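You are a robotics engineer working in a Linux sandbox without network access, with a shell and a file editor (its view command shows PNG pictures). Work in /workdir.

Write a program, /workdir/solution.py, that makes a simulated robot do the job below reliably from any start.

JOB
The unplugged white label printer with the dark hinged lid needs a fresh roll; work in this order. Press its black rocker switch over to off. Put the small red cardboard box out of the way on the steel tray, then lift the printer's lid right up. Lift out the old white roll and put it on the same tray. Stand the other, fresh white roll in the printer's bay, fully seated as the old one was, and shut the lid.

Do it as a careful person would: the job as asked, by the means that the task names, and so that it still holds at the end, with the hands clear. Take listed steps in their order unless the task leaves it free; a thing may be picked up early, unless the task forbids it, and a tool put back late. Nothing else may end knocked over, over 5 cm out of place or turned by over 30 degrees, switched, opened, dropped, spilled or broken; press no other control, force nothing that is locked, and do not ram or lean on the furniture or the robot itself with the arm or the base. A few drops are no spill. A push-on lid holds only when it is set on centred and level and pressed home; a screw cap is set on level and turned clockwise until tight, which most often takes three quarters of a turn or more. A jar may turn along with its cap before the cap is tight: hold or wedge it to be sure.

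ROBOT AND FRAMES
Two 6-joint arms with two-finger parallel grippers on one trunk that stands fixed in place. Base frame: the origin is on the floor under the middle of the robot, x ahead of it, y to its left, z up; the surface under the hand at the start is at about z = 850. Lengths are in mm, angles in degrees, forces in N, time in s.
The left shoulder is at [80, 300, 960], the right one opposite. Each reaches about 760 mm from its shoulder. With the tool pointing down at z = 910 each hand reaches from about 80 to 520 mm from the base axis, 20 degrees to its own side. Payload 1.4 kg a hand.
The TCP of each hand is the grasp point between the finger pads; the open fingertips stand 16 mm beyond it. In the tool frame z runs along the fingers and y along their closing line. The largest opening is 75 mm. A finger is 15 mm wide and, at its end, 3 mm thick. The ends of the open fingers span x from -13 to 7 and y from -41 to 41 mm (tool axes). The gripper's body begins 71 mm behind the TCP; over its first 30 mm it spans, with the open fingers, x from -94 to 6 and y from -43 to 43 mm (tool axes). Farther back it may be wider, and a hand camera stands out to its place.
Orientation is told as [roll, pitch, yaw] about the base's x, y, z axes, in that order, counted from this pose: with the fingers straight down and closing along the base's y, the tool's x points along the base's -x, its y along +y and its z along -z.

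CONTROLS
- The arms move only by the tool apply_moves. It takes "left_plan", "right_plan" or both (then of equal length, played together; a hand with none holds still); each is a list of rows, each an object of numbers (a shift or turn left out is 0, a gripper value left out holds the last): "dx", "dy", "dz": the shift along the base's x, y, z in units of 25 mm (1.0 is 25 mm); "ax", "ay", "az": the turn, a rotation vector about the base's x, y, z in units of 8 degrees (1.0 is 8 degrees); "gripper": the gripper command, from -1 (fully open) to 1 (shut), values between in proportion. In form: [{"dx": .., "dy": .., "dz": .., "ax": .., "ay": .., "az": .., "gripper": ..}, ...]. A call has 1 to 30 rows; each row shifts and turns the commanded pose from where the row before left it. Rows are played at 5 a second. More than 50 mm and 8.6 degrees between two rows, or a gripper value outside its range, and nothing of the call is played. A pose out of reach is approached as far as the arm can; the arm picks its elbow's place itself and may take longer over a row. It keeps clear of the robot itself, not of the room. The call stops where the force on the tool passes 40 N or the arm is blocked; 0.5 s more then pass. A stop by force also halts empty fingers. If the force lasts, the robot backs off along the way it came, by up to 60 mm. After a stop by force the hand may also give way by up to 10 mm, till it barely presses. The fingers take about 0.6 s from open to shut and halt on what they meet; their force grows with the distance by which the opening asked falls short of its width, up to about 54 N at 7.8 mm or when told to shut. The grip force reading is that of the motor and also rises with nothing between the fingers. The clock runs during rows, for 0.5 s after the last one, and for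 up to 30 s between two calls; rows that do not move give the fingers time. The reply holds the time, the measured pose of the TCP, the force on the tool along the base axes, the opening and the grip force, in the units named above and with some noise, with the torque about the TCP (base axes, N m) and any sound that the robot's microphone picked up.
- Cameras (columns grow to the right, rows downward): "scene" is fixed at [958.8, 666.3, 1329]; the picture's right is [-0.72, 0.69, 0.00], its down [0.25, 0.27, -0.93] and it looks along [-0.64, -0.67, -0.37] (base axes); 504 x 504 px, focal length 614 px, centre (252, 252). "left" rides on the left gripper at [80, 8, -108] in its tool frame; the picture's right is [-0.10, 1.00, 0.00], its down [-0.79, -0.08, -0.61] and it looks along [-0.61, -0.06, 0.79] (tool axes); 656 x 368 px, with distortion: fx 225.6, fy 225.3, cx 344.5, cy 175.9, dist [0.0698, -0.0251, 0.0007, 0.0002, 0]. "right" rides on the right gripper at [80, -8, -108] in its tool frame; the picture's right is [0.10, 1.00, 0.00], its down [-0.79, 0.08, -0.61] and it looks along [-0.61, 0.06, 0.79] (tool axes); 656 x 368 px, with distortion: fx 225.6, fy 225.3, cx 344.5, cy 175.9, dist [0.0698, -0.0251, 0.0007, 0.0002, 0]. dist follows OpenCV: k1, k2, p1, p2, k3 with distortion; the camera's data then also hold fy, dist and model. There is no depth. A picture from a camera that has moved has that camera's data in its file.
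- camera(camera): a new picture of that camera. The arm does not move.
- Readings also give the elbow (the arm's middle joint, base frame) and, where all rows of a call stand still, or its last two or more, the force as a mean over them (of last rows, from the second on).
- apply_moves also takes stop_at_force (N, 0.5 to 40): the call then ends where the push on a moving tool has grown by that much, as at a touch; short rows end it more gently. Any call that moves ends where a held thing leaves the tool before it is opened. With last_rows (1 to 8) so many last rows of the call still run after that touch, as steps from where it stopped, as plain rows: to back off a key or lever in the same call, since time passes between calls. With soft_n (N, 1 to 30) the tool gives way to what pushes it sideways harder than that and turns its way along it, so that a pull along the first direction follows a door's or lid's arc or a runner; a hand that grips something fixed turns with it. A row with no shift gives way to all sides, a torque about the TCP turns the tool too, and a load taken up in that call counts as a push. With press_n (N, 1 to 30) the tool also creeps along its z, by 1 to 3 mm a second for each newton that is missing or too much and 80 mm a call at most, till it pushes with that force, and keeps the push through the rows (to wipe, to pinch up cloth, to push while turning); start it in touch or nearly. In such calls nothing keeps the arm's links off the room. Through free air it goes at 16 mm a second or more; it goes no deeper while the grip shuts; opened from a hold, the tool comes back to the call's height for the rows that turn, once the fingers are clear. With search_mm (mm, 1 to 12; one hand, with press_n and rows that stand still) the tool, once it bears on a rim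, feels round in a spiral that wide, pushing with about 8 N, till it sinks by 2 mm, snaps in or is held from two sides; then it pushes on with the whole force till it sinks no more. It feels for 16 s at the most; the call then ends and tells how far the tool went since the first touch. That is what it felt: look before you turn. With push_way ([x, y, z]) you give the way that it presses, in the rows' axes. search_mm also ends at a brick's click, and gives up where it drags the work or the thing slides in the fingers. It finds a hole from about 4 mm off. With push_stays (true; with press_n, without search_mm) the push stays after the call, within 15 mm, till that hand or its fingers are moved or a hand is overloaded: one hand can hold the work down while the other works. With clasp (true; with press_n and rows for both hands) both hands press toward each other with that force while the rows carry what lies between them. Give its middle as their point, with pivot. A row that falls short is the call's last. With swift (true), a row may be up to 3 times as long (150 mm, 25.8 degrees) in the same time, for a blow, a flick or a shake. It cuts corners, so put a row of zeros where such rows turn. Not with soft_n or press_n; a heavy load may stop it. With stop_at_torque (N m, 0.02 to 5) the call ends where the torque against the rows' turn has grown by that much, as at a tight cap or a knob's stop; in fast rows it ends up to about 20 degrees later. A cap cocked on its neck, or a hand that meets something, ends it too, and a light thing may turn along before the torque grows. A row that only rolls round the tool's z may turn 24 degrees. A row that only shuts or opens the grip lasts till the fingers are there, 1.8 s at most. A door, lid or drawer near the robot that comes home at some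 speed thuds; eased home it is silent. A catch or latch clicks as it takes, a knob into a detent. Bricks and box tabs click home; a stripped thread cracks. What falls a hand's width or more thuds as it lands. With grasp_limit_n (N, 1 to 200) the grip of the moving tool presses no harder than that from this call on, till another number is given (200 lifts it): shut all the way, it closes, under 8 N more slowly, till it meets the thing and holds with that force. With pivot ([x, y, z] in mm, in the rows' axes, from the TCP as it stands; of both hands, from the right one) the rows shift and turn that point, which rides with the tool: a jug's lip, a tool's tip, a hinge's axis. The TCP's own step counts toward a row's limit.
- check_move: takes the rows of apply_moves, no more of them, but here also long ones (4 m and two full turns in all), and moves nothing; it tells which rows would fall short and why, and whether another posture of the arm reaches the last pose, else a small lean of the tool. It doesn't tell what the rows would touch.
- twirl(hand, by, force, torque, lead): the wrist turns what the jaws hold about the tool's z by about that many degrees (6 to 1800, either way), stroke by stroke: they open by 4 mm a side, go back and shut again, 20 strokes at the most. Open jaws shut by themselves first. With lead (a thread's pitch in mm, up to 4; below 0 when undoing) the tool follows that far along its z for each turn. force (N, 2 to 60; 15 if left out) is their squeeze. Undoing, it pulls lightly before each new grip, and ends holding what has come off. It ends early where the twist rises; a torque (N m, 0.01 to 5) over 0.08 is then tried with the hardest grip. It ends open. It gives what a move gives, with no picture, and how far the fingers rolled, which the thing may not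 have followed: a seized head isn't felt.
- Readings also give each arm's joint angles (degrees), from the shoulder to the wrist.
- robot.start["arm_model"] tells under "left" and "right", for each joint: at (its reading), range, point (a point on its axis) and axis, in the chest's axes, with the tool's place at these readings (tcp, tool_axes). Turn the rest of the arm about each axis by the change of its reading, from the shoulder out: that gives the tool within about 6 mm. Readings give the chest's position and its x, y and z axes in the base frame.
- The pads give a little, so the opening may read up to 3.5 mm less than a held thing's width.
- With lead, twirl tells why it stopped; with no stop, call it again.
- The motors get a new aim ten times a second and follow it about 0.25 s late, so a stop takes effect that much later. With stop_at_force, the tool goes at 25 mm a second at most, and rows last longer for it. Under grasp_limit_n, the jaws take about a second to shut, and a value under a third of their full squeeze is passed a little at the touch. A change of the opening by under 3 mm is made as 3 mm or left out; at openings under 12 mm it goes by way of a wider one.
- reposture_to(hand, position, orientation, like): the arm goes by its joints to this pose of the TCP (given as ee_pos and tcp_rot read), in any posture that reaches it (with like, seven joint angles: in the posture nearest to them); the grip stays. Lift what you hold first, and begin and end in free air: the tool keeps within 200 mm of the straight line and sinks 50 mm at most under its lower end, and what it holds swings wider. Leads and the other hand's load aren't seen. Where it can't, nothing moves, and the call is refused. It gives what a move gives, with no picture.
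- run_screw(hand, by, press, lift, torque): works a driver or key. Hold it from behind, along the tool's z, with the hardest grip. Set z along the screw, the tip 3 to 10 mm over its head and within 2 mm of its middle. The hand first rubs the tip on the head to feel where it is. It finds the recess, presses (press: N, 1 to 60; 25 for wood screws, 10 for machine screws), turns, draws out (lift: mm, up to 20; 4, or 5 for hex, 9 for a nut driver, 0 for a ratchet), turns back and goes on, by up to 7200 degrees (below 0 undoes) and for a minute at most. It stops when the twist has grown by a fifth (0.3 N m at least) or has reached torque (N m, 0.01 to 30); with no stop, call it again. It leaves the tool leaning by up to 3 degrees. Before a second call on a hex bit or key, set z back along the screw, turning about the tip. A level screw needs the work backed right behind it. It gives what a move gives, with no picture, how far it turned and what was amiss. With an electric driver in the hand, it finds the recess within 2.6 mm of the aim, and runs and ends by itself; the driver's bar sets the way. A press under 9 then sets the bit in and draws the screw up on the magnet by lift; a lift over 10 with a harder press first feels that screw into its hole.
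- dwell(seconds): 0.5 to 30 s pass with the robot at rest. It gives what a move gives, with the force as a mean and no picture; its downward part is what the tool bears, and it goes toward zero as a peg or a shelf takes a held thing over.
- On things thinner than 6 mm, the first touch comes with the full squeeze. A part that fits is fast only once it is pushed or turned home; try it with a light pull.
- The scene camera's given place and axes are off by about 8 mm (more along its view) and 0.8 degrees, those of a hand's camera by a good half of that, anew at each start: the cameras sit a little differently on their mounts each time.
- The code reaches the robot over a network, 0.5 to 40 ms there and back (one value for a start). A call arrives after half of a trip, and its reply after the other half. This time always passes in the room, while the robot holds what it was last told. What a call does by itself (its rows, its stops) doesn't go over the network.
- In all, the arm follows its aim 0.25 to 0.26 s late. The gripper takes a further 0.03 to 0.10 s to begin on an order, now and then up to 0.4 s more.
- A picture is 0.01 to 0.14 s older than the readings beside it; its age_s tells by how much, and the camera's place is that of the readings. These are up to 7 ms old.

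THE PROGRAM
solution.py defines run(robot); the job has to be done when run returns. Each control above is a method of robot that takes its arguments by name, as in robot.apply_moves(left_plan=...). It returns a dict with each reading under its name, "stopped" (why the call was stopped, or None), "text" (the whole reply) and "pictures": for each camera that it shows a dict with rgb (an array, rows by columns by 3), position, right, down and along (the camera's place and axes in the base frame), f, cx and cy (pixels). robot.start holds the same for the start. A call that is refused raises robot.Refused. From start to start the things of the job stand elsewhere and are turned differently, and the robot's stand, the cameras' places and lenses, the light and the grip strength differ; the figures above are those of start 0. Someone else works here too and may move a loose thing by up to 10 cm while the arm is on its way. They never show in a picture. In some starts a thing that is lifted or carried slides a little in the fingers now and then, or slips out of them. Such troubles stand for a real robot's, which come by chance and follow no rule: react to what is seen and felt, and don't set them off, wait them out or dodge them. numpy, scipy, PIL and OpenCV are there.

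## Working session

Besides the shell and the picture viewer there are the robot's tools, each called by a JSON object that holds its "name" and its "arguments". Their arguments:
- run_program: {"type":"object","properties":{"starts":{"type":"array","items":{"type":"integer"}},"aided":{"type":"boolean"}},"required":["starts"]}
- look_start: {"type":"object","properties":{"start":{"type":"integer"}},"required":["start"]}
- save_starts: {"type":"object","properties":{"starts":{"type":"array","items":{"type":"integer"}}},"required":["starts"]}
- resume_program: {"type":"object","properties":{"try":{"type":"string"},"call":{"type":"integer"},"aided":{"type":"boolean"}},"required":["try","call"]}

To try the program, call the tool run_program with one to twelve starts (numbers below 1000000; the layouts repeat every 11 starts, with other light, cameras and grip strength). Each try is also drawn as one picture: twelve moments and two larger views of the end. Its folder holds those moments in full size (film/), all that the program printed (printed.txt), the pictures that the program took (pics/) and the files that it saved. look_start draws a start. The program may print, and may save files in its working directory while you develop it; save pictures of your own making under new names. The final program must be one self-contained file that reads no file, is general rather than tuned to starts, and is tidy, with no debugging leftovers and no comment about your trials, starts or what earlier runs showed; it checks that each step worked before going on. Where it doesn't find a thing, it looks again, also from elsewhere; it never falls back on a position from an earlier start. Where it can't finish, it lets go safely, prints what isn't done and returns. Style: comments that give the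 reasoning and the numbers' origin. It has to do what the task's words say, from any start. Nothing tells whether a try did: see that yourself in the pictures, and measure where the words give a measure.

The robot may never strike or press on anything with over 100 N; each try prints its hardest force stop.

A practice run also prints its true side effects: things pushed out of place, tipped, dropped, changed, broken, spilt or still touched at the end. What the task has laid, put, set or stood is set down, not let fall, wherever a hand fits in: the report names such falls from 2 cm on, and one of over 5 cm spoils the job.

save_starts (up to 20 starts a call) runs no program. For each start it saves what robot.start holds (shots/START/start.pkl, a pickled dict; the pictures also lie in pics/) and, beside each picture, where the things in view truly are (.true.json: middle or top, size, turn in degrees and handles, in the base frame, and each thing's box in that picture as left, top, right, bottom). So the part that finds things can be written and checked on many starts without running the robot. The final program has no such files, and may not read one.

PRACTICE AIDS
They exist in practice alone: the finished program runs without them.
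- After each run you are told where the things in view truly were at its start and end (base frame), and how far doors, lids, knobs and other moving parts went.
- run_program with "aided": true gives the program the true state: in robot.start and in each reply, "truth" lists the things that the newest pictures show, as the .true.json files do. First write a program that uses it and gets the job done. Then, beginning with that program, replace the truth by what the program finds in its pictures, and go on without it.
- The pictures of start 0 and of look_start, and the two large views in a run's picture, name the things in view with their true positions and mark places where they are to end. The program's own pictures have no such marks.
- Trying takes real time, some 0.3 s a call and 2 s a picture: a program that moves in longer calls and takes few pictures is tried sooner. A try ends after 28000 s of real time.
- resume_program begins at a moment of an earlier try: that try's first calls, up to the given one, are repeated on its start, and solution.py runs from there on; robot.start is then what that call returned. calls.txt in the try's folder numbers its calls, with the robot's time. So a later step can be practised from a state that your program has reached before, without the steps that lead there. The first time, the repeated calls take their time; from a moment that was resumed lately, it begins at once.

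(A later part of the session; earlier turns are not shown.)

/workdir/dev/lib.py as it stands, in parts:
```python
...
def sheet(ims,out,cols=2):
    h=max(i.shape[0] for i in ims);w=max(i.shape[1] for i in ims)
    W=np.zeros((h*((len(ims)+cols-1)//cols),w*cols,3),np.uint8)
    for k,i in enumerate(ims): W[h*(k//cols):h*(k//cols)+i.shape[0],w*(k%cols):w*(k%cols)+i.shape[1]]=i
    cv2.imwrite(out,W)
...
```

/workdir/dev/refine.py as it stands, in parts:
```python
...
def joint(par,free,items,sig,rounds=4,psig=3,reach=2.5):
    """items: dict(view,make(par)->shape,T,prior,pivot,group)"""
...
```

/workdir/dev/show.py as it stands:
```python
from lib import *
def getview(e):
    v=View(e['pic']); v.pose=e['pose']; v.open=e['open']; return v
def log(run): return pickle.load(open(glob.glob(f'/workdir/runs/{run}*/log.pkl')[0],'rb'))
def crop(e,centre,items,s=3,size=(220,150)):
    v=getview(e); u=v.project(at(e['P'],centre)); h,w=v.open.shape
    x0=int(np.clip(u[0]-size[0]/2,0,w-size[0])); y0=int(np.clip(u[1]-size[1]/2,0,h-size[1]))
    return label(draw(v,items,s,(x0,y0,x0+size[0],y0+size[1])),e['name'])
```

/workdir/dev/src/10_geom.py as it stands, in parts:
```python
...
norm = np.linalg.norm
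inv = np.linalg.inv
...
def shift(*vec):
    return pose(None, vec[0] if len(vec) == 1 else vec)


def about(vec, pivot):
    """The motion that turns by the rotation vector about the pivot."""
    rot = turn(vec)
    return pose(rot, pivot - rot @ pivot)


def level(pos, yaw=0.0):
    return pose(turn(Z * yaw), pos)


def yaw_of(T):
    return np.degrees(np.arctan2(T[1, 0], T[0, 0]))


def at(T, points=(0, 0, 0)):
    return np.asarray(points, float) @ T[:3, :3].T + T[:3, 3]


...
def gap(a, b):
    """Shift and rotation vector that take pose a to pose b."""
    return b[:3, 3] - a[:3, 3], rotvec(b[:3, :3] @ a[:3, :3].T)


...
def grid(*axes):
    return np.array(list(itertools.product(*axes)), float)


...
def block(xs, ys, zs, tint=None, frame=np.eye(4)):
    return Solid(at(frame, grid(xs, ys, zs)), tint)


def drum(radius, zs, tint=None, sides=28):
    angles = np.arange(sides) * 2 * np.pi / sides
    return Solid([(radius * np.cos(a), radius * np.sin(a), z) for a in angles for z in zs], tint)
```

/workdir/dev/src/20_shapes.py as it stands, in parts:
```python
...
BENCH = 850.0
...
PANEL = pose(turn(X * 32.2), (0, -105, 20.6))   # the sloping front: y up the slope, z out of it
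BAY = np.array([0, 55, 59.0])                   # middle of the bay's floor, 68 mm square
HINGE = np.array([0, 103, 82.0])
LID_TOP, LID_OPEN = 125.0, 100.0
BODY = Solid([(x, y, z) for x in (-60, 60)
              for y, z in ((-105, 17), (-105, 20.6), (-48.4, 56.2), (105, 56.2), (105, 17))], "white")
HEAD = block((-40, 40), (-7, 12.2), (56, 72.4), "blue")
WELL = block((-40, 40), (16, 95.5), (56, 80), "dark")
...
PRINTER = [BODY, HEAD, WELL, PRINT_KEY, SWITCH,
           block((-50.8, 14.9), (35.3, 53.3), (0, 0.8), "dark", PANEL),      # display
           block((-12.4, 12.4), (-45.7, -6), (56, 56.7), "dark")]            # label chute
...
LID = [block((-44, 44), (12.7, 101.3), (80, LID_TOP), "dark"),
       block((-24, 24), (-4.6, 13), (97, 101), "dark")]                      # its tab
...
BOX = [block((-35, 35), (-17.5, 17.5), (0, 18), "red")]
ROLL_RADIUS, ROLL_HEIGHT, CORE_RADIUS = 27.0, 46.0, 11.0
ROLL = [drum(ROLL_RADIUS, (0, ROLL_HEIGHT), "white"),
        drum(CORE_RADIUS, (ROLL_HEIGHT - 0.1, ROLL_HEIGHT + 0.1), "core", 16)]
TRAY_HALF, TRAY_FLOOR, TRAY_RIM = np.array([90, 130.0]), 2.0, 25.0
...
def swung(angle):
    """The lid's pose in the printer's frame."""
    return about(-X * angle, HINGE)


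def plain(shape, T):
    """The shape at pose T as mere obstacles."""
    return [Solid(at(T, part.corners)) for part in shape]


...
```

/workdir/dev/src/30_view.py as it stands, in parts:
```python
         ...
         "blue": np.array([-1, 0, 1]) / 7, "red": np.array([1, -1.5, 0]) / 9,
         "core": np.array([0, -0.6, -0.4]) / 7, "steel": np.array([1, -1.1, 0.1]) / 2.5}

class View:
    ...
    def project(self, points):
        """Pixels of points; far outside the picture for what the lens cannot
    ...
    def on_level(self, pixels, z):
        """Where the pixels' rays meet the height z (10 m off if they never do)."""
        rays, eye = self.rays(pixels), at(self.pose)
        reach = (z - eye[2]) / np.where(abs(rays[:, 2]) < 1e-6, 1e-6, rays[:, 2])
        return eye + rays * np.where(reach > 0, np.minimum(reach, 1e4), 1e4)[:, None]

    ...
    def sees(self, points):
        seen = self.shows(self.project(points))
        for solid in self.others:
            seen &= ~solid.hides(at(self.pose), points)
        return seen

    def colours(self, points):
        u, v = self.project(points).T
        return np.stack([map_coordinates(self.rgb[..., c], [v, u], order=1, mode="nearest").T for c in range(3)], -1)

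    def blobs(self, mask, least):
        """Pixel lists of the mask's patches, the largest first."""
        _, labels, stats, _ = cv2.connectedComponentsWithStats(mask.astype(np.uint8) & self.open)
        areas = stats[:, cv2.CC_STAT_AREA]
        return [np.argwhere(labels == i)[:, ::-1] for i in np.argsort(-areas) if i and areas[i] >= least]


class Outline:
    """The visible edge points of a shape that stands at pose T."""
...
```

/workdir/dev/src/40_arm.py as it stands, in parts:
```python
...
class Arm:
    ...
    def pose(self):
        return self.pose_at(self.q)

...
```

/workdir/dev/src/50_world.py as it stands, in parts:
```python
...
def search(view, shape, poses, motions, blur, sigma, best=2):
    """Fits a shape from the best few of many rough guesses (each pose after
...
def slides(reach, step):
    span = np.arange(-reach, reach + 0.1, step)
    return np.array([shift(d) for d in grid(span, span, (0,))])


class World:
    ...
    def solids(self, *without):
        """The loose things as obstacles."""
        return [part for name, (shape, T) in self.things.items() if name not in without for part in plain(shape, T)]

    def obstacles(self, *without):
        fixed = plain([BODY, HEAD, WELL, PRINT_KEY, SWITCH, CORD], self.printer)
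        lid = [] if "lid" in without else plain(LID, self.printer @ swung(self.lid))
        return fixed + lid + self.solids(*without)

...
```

View /workdir/pics/m.png

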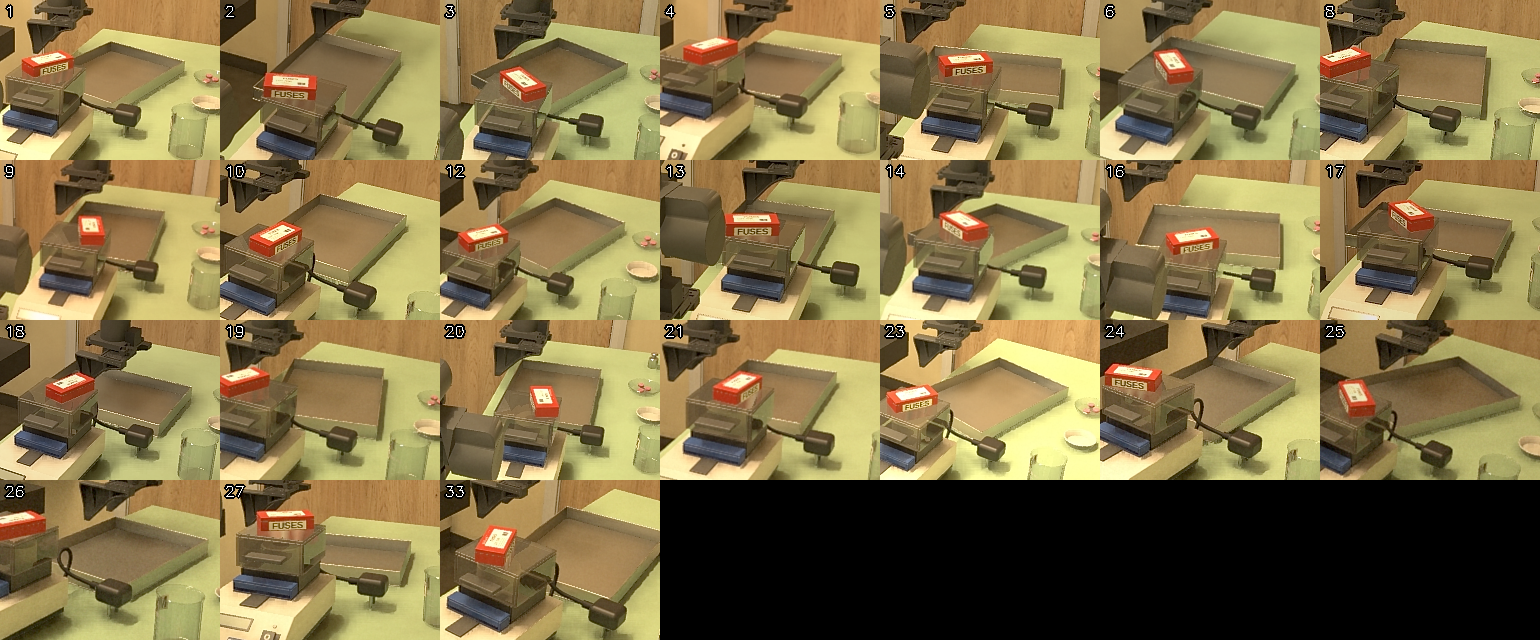

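```bash
cd /workdir/dev && cat > src/55_find.py <<'E'


# ---------------------------------------------------------------------------
# Finding the loose things and the state of the printer's parts.
# Colours are told by their ratios, which the light changes little: green over
# red is about 0.3 on the box, 0.6 on a roll's core, 0.75 on the steel tray,
# 0.85 on white and 1 on the bench.
# ---------------------------------------------------------------------------
def ratios(rgb):
    return rgb[..., 1] / (rgb[..., 0] + 1), rgb[..., 2] / (rgb[..., 0] + 1)


def is_red(rgb):
    return (ratios(rgb)[0] < 0.47) & (rgb[..., 0] > 45)


def is_brown(rgb):
    green, blue = ratios(rgb)
    return (green > 0.48) & (green < 0.71) & (blue < 0.34) & (rgb[..., 0] > 45)


def inside(T, point, half):
    """Whether a point lies over the rectangle of these half sizes round pose T."""
    return (abs(at(inv(T), point)[:2]) < half).all()


def ring(radius, z, n=12):
    angles = np.arange(n) * 2 * np.pi / n
    return np.c_[radius * np.cos(angles), radius * np.sin(angles), np.full(n, z)]


def resting_spots(world, view, pixel, rise):
    """Where a pixel's ray runs `rise` mm over a surface that a thing can rest on."""
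    P = world.printer
    surfaces = [(0.0, None, None), (56.2, P @ shift(0, 28, 0), (62, 79))]
    surfaces.append((LID_TOP, P @ shift(0, 57, 0), (52, 52)) if world.lid < 10 else (BAY[2], P @ shift(BAY), (22, 22)))
    spots = []
    for height, frame, half in surfaces:
        spot = view.on_level([pixel], BENCH + height + rise)[0] - Z * rise
        if frame is not None:
            fits = inside(frame, spot, half)
        else:
            fits = 300 < spot[0] < 800 and abs(spot[1]) < 650 and not inside(P, spot, (60, 105))
            if world.tray is not None and inside(world.tray, spot, TRAY_HALF):
                spot = view.on_level([pixel], BENCH + TRAY_FLOOR + rise)[0] - Z * rise
        if fits:
            spots.append(spot)
    return spots


def see_boxes(world, view):
    """Fits of the box on the red patches of a picture."""
    mask = cv2.morphologyEx(is_red(view.rgb).astype(np.uint8), cv2.MORPH_CLOSE, np.ones((5, 5)))
    fits = []
    for blob in view.blobs(mask, 40)[:6]:
        hull = cv2.convexHull(blob)[:, 0]
        for spot in resting_spots(world, view, hull.mean(0), 9):
            # The box is 35 to 80 mm across, whichever way it is seen.
            rays = view.rays(hull)
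            across = norm(rays[:, None] - rays, axis=-1).max() * norm(spot - at(view.pose))
            if 28 < across < 105:
                poses = [level(spot, yaw) for yaw in range(0, 180, 10)]
                fits.append(search(view, BOX, poses, slides(24, 3), 2, [1, 1, 8, 8, 8, 2], 3))
    return [fit for fit in fits if fit and fit.match > 0.68 and fit.count > 14]


def see_rolls(world, view):
    """Fits of a roll on the brown patches that have a core's size and a white ring."""
    fits = []
    for blob in view.blobs(is_brown(view.rgb), 12)[:40]:
        for spot in resting_spots(world, view, blob.mean(0), ROLL_HEIGHT):
            T = level(spot)
            area = cv2.contourArea(view.project(at(T, ring(CORE_RADIUS, ROLL_HEIGHT))).astype(np.float32))
            if not 0.3 * area < len(blob) < 2.2 * area or at(view.pose)[2] < spot[2] + ROLL_HEIGHT:
                continue
            around = at(T, ring(20, ROLL_HEIGHT))
            around = view.colours(around[view.sees(around)])
            core = view.rgb[blob[:, 1], blob[:, 0]].mean(0)
            if len(around) >= 4 and (around[:, 2] > 1.5 * core[2]).mean() > 0.7:
                fits.append(search(view, ROLL, [T], slides(9, 1.5), 1.5, [1, 1, 1, 6, 6, 2.5]))
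    return [fit for fit in fits if fit and fit.match > 0.45 and fit.count > 12]


def see_tray(world, views):
    """The tray's pose and its score (up to 2), and a function that scores any pose.

    The pictures are laid onto the plane of its rim. There the tray is a
    rectangle that is not green, with green bench round it."""
    cell, xs, ys = 4, np.arange(240, 860, 4), np.arange(-700, 700, 4)
    spots, votes = grid(xs, ys, (BENCH + TRAY_RIM,)), 0
    for view in views:
        view.others = world.obstacles("tray")
        votes = votes + view.sees(spots) * np.clip((0.87 - ratios(view.colours(spots))[0]) / 0.05, -1, 1)
        view.others = []
    votes = np.clip(votes, -1, 1).reshape(len(xs), len(ys)).astype(np.float32)
    span = np.arange(-180, 181, cell)
    best = (-np.inf, None)
    for yaw in range(0, 180, 3):
        beyond = (abs(at(inv(level((0, 0, 0), yaw)), grid(span, span, (0,)))[:, :2]) - TRAY_HALF).max(1)
        floor, rim, bench = beyond < -16, (beyond < 0) & (beyond >= -16), (beyond >= 0) & (beyond < 16)
        kernel = 0.5 * floor / floor.sum() + 0.5 * rim / rim.sum() - bench / bench.sum()
        scores = cv2.filter2D(votes, -1, kernel.reshape(len(span), -1).astype(np.float32), borderType=cv2.BORDER_CONSTANT)
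        scores[(xs < 380) | (xs > 700)] = -2
        i, j = np.unravel_index(scores.argmax(), scores.shape)
        best = max(best, (scores[i, j], level((xs[i], ys[j], BENCH), yaw)), key=lambda pair: pair[0])
    return best


def see_lid(world, view):
    """The lid's angle whose outline lies best on a picture's edges, and that score."""
    view.others = plain(PRINTER, world.printer) + world.solids("tray")

    def score(angle, blur):
        line = Outline(view, LID, world.printer @ swung(angle))
        return line.scores(np.eye(4)[None], blur)[0] * min(1, len(line.points) / 30) if len(line.points) else 0

    rough = max(range(0, 101, 4), key=lambda angle: score(angle, 2.5))
    angle = max(np.clip(rough + np.arange(-4, 5), 0, LID_OPEN), key=lambda angle: score(angle, 1.2))
    best, view.others = score(angle, 1.2), []
    return float(angle), best
E
cat > c2.py <<'E'
from show import *
import time
class FW(World):
    def __init__(s,P,lid=0): s.state=np.r_[at(P)[:2],yaw_of(P)]; s.lid=lid; s.tray=None; s.things={}
def tp(t,C): return C@level((*t['centre'][:2],t['foot_top_z'][0]),t['yaw'])
if __name__=='__main__':
  for e in log('007'):
    v=getview(e); tr=e['truth']; la=tr['label printer lid']['now']; W=FW(e['P'],la); C=e['P']@shift(-520,90,-850); t0=time.time()
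    out=[e['name']]
    for f in see_boxes(W,v):
        d,w=gap(tp(tr['spare parts box'],C),f.pose); out.append(f'box {f.match:.2f} {f.count:.0f} {d} {(w[2]+90)%180-90:.1f}')
    for f in see_rolls(W,v):
        d=min((gap(tp(tr[k],C),f.pose)[0] for k in('old','fresh') if k in tr),key=norm); out.append(f'roll {f.match:.2f} {f.count:.0f} {d}')
    if e['name'].startswith(('home','scene','box over','box left','old over','old left')):
        s,T=see_tray(W,[v]); d,w=gap(tp(tr['steel tray'],C),T); out.append(f'tray {s:.2f} {d} {(yaw_of(T)-tr["steel tray"]["yaw"]+90)%180-90:.1f}')
    a,s=see_lid(W,v); out.append(f'lid {a} ({la}) {s:.2f}')
    print(' | '.join(out),round(time.time()-t0,1))
E
python3 c2.py
```

```text
scene | box 0.83 20 [ -75.   247.2 -125.2] 0.1 | box 0.87 30 [-2.   6.3 -0.8] 1.5 | roll 0.98 57 [ 0.8 -0.7 -0.7] | tray 0.95 [-3.2  5.6  0. ] 0.0 | lid 48.0 (-0.0) 0.13 1.8
homeR | roll 0.80 39 [ 2.7 -1.5 -0.2] | tray 0.61 [ 0.6 -0.2  0. ] 0.0 | lid 4.0 (-0.0) 0.41 0.9
homeL | box 0.84 16 [ 2.8 -2.7 -0.9] -0.4 | tray 1.43 [-2.7  0.6  0. ] 0.0 | lid 3.0 (-0.0) 0.23 0.9
top | roll 0.76 26 [ 0.2 -0.4 -0.2] | lid 14.0 (-0.0) 0.27 0.3
top | roll 0.66 22 [ 2.1 -1.6 -0.8] | lid 7.0 (-0.0) 0.46 0.3
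top45 | lid 0.0 (-0.0) 0.28 0.3
top45 | lid 10.0 (-0.0) 0.45 0.2
bench | box 0.96 25 [-20.8 -30.1   0.8] 65.1 | lid 0.0 (-0.0) 0.30 0.3
bench | lid 1.0 (-0.0) 0.27 0.2
box hover | box 0.96 57 [ 1.9 -1.  -2.2] -0.0 | roll 0.68 34 [ 0.5 -6.2 -1.2] | lid 5.0 (-0.0) 0.38 0.2
box near | box 0.96 64 [ 1.9 -1.  -2.3] 0.0 | roll 0.72 36 [ 0.2 -3.3 -0.5] | lid 0.0 (-0.0) 0.43 0.4
box at | box 0.99 74 [ 1.7 -1.1 -1.7] 0.1 | roll 0.54 27 [ 1.3 -1.8 -0.8] | lid 10.0 (-0.0) 0.24 0.3
box up | roll 0.73 37 [ 0.8 -5.1 -1.7] | lid 0.0 (-0.0) 0.44 0.2
box over | tray 0.78 [-7.9  0.4  0. ] 0.0 | lid 0.0 (-0.0) 0.00 0.8
box down | box 1.00 56 [ 2.   0.4 -1.6] 1.2 | lid 0.0 (-0.0) 0.00 0.2
box left | box 1.00 57 [ 1.7 -0.2 -2.8] 0.0 | tray 1.06 [-7.9  0.4  0. ] 0.0 | lid 2.0 (-0.0) 0.24 1.0
lid hover | lid 0.0 (-0.0) 0.45 0.1
lid near | lid 0.0 (-0.0) 0.44 0.2
lid at | lid 1.0 (-0.0) 0.53 0.1
lid 25 | roll 0.78 45 [ 3.7 -4.9 -1.2] | lid 22.0 (20.6) 0.57 0.5
wide | roll 0.83 48 [ 3.6 -5.1 -1.4] | lid 22.0 (20.6) 0.63 0.4
lid 50 | roll 0.63 34 [ 2.8 -0.3 -1.4] | roll 0.72 40 [-0.6  0.3  0.6] | roll 0.71 29 [ 1.7 -3.2 -1.1] | lid 48.0 (47.5) 0.67 0.5
wide | roll 0.76 43 [ 0.2  0.2 -0.1] | roll 0.71 40 [-1.1  0.4  0.8] | roll 0.75 31 [ 2.  -2.9 -0.9] | lid 48.0 (47.5) 0.72 0.3
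lid 80 | roll 0.87 33 [ 3.9 -3.5 -2.3] | roll 0.89 34 [ 0.  -1.4 -0. ] | roll 1.00 15 [ 1.4 -5.8 -0.5] | lid 80.0 (79.8) 0.76 0.3
wide | roll 0.87 33 [ 4.  -3.7 -2.4] | roll 0.89 34 [-0.4 -1.4  0.1] | roll 1.00 15 [ 0.7 -5.4 -0.4] | lid 80.0 (79.8) 0.76 0.5
lid 100 | roll 0.79 27 [10.8 -6.7 -2.8] | roll 0.85 29 [ 5.2 -4.1 -0.4] | lid 96.0 (95.8) 0.58 0.3
lid 104 | roll 0.84 26 [11.7 -8.6 -2.9] | roll 0.83 24 [ 5.9 -5.7 -0.7] | lid 96.0 (97.1) 0.76 0.2
lid 100 | roll 0.83 27 [12.9 -8.2 -2.7] | roll 0.90 26 [ 7.2 -5.1 -0.4] | lid 98.0 (98.3) 0.60 0.2
lid left | roll 0.79 34 [ 9.7 -5.7 -1.9] | roll 0.88 38 [ 3.2 -2.8  0.7] | lid 99.0 (100.0) 0.56 0.3
scene open | roll 0.98 57 [ 0.8 -0.7 -0.7] | roll 0.59 32 [-31.1 101.6 -57.9] | roll 0.86 50 [-3.4  9.8 -4.1] | roll 0.84 49 [-2.1  5.  -1.3] | tray 0.61 [-3.7  4.2  0. ] 0.0 | lid 96.0 (100.0) 0.47 1.0
home open | roll 0.75 38 [ 8.4  9.7 -4.2] | roll 0.75 37 [ 4.   5.3 -1.7] | roll 0.85 38 [ 2.4 -0.9 -1.4] | tray 0.60 [  28.2 -323.8    0. ] 27.0 | lid 100.0 (99.3) 0.46 0.9
scene open2 | roll 0.98 57 [ 0.8 -0.8 -0.6] | roll 0.60 32 [-31.4 101.5 -57.9] | roll 0.86 50 [-3.4  9.7 -4.1] | roll 0.85 49 [-2.   5.  -1.3] | tray 0.62 [-3.8  4.1  0. ] 0.0 | lid 96.0 (99.3) 0.49 1.1
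old hover | roll 0.50 38 [ 7.4  0.2 -1.3] | roll 0.72 55 [0.2 0.7 0.6] | roll 0.84 44 [ 3.9 -6.8 -1.8] | roll 0.48 20 [107.4 -73.7  -0.4] | lid 100.0 (99.3) 0.33 0.3
old near | roll 0.86 35 [ 2.6 -7.1 -1.3] | roll 0.53 22 [  86.8 -130.5    0.6] | lid 98.0 (99.7) 0.32 0.4
old at | roll 0.87 34 [ 3.4 -5.7 -1.4] | roll 0.47 21 [118.6   6.5  -1.3] | lid 95.0 (100.0) 0.25 0.2
old up | roll 0.82 29 [ 2.9 -5.9 -1.6] | lid 96.0 (100.0) 0.33 0.2
old over | box 0.87 42 [ 4.5  2.7 -1.5] -0.8 | tray 0.94 [2.9 0.6 0. ] 0.0 | lid 98.0 (100.0) 0.61 0.8
old down | lid 99.0 (100.0) 0.41 0.2
old left | box 0.83 33 [ 7.3  4.3 -1.6] -1.3 | roll 0.62 48 [ 5.9 -0.9 -0.7] | tray 1.14 [6.9 0.6 0. ] 3.0 | lid 97.0 (100.0) 0.44 0.9
fresh hover | box 0.68 15 [ 172.5 -608.4   -2.7] -89.9 | roll 0.82 57 [ 1.8 -1.4 -0.1] | lid 97.0 (100.0) 0.29 0.3
fresh near | roll 0.72 64 [ 1.4 -1.5  0.4] | lid 10.0 (100.0) 0.08 0.3
fresh at | roll 0.69 68 [ 1.7 -1.7  0.6] | lid 17.0 (100.0) 0.02 0.4
fresh up | lid 18.0 (100.0) 0.07 0.2
fresh over | roll 0.70 39 [ 1.9 11.5 -2.5] | lid 100.0 (100.0) 0.19 0.3
fresh down | roll 0.63 47 [0.6 1.1 1.3] | roll 0.67 35 [ 1.6 15.5 -2.5] | lid 96.0 (100.0) 0.13 0.3
fresh left | roll 0.74 51 [ 2.   2.8 -1.1] | roll 0.90 63 [1.  2.  0.1] | roll 0.71 37 [ 1.5 11.2 -2.9] | lid 100.0 (100.0) 0.35 0.4
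```

```bash
cd /workdir/dev && python3 - <<'E'
from c2 import *
D={e['name']:e for e in log('007')}
ims=[]
for n,c in(('lid hover',(0,40,100)),('lid 25',(0,50,110)),('lid 50',(0,70,130)),('old hover',(0,100,110)),('fresh left',(0,70,100)),('box hover',(0,60,100))):
    e=D[n]; la=e['truth']['label printer lid']['now']; v=getview(e); W=FW(e['P'],la)
    ims.append(crop(e,c,[(LID,e['P']@swung(la))]+[(ROLL,f.pose) for f in see_rolls(W,v)]+[(BOX,f.pose) for f in see_boxes(W,v)],2.4,(240,180)))
sheet(ims,'../pics/m.png',3)
E
```

```text
(no output)
```

View /workdir/pics/m.png

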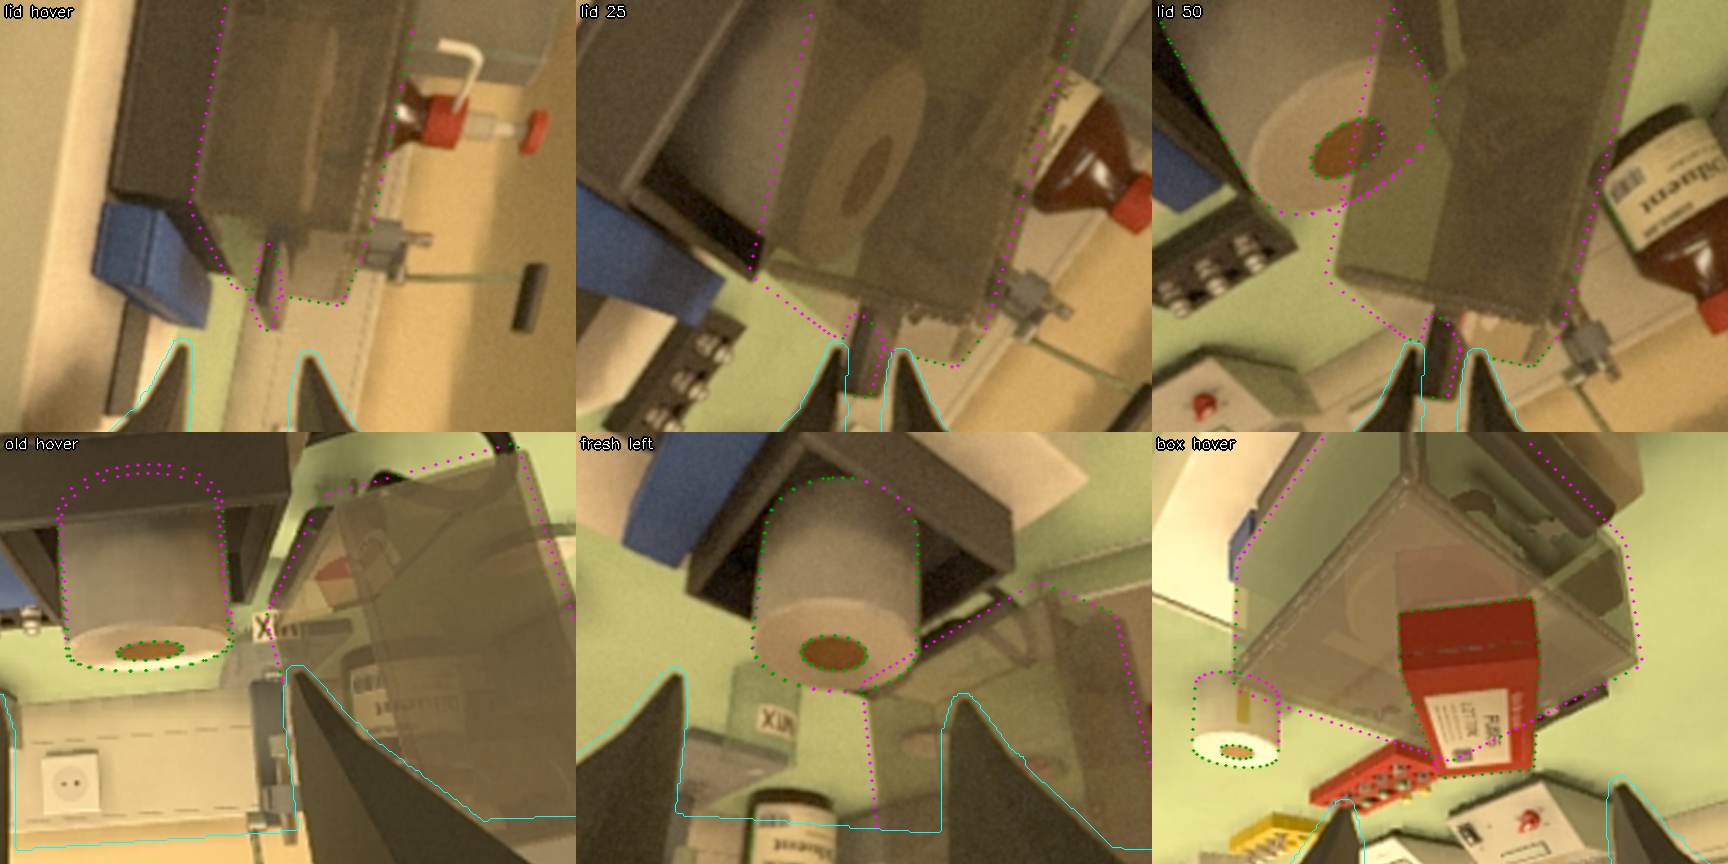

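```bash
cd /workdir/dev && sed -i 's|"core": np.array(\[0, -0.6, -0.4\]) / 7, "steel": np.array(\[1, -1.1, 0.1\]) / 2.5}|"core": np.array([0, -0.6, -0.4]) / 7, "paper": np.array([1, -0.88, 0.1]) / 2.8}|' src/30_view.py && sed -i 's/drum(ROLL_RADIUS, (0, ROLL_HEIGHT), "white")/drum(ROLL_RADIUS, (0, ROLL_HEIGHT), "paper")/; /^TRAY = /d' src/20_shapes.py && cat > c3.py <<'E'
from c2 import *
from refine import joint
L=log('007'); D={e['name']:e for e in L}
def lid(p):
    g=type('P',(),p); return [block((-g.x,g.x),(g.y0,g.y1),(g.z0,g.z1),'dark'),block((-g.tx,g.tx),(g.ty,g.y0+1),(g.t0,g.t1),'dark')]
items=[]
for k,e in enumerate(L+log('006')):
    if not e['anchored'] or not e['hand'] or 'box up'==e['name']: continue
    la=e['truth']['label printer lid']['now']; v=getview(e); v.others=plain(PRINTER,e['P']); T=e['P']@swung(la)
    items.append(dict(view=v,make=lid,T=T,prior=T,pivot=at(T,HINGE),group=k))
p=dict(x=43,y0=13,y1=100,z0=82,z1=124,tx=24,ty=-4.6,t0=98,t1=101); joint(p,list(p),items,[.1,.1,.1,.5,.5,.5],rounds=5)
def roll(p): return [drum(p['r'],(0,p['h']),'paper'),drum(p['c'],(p['h']+p['d']-.1,p['h']+p['d']+.1),'core',16)]
def box(p): return [block((-p['l'],p['l']),(-p['w'],p['w']),(0,p['h']),'red')]
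I1=[];I2=[]
for k,e in enumerate(L+log('006')):
    if not e['anchored']: continue
    v=getview(e); W=FW(e['P'],e['truth']['label printer lid']['now'])
    for f in see_rolls(W,v):
        if f.match>.75 and at(f.pose)[2]<860: T=level((*at(f.pose)[:2],850)); I1.append(dict(view=v,make=roll,T=f.pose,prior=T,pivot=at(T),group=k))
    for f in see_boxes(W,v):
        if f.match>.9 and f.count>40: T=level((*at(f.pose)[:2],975 if at(f.pose)[2]>900 else 852),yaw_of(f.pose)); I2.append(dict(view=v,make=box,T=f.pose,prior=T,pivot=at(T),group=k))
print(len(I1),len(I2))
p=dict(r=27,h=46,c=11,d=0); joint(p,list(p),I1,[.2,.2,1,3,3,1])
p=dict(l=35,w=17.5,h=18); joint(p,list(p),I2,[.2,.2,3,3,3,1])
def rocker(p,a):
    g=type('P',(),p); F=PANEL@about(X*a,np.array([0,g.s,g.p]))
    return [block((g.x0,g.x1),(g.s0,g.s1),(0,g.fh),'dark',PANEL),block((g.rx-g.rw,g.rx+g.rw),(g.s-g.l,g.s+g.l),(g.p-2,g.p+g.h),'dark',F)]
I=[]
for k,e in enumerate(L+log('006')):
    if e['anchored'] and e['hand']=='right' and norm(at(e['pose'])-at(e['P'],(42,-85,40)))<230:
        a=e['truth']['label printer power switch']['now']; v=getview(e); v.others=plain([BODY,HEAD,WELL],e['P']@shift(0,0,-1))
        I.append(dict(view=v,make=lambda p,a=a:rocker(p,a),key=a,T=e['P'],prior=e['P'],pivot=at(e['P'],(42,-85,40)),group=k,e=e,a=a))
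p=dict(x0=32.6,x1=53,s0=8.6,s1=39.8,fh=2,rx=42.5,rw=7.5,s=24,l=12,p=3.8,h=4); print(len(I)); p=joint(p,[k for k in p if k!='p'],I,[.1,.1,.1,.4,.4,.4],rounds=6)
for it in I:
    sc=[Outline(it['view'],rocker(p,a),it['e']['P'],1.5).scores(np.eye(4)[None],.8)[0] for a in(7,-7)]; print(it['e']['name'],it['a'],np.round(sc,2).tolist())
sheet([crop(it['e'],(42,-85,40),[(rocker(p,it['a']),it['T'])],5,(80,60)) for it in I[:16]],'../pics/m.png',4)
E
python3 c3.py | grep -v ^rms
```

```text
{'x': 44.1, 'y0': 13.0, 'y1': 99.5, 'z0': 82.1, 'z1': 124.3, 'tx': 23.9, 'ty': -4.7, 't0': 98.0, 't1': 102.3}
{'x': 0.08, 'y0': 0.12, 'y1': 0.13, 'z0': 0.11, 'z1': 0.1, 'tx': 0.34, 'ty': 0.18, 't0': 0.11, 't1': 0.17}
23 3
{'r': 27.2, 'h': 44.3, 'c': 11.1, 'd': 0.8}
{'r': 0.06, 'h': 0.14, 'c': 0.05, 'd': 0.09}
{'l': 34.8, 'w': 17.2, 'h': 17.0}
{'l': 0.47, 'w': 0.13, 'h': 0.28}
17
{'x0': 32.7, 'x1': 54.4, 's0': 8.6, 's1': 39.8, 'fh': 0.2, 'rx': 43.3, 'rw': 7.3, 's': 24.5, 'l': 12.7, 'p': 3.8, 'h': 3.5}
{'x0': 0.17, 'x1': 0.47, 's0': 0.15, 's1': 0.17, 'fh': 0.34, 'rx': 0.28, 'rw': 0.21, 's': 0.15, 'l': 0.11, 'h': 0.2}
top 7.0 [0.73, 0.67]
top 7.0 [0.75, 0.64]
top45 7.0 [0.67, 0.64]
top45 7.0 [0.55, 0.58]
lid near 7.0 [nan, nan]
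lid at 7.0 [nan, nan]
fresh near 7.0 [0.68, 0.62]
fresh at 7.0 [0.71, 0.59]
fresh up 7.0 [0.68, 0.64]
fresh over 7.0 [nan, nan]
fresh down 7.0 [0.64, 0.56]
sw70 7.0 [0.74, 0.72]
sw25 7.0 [0.7, 0.7]
sw18 7.0 [0.7, 0.7]
p5 -7.0 [0.66, 0.69]
sw20b -7.0 [0.64, 0.71]
sw70b -7.0 [0.69, 0.75]/workdir/dev/src/30_view.py:142: RuntimeWarning: Mean of empty slice.
  return (np.clip(contrast / 2, -0.3, 1) * self.view.shows(pixels)).mean(0)
numpy/_core/_methods.py:136: RuntimeWarning: invalid value encountered in divide
  ret = um.true_divide(
```

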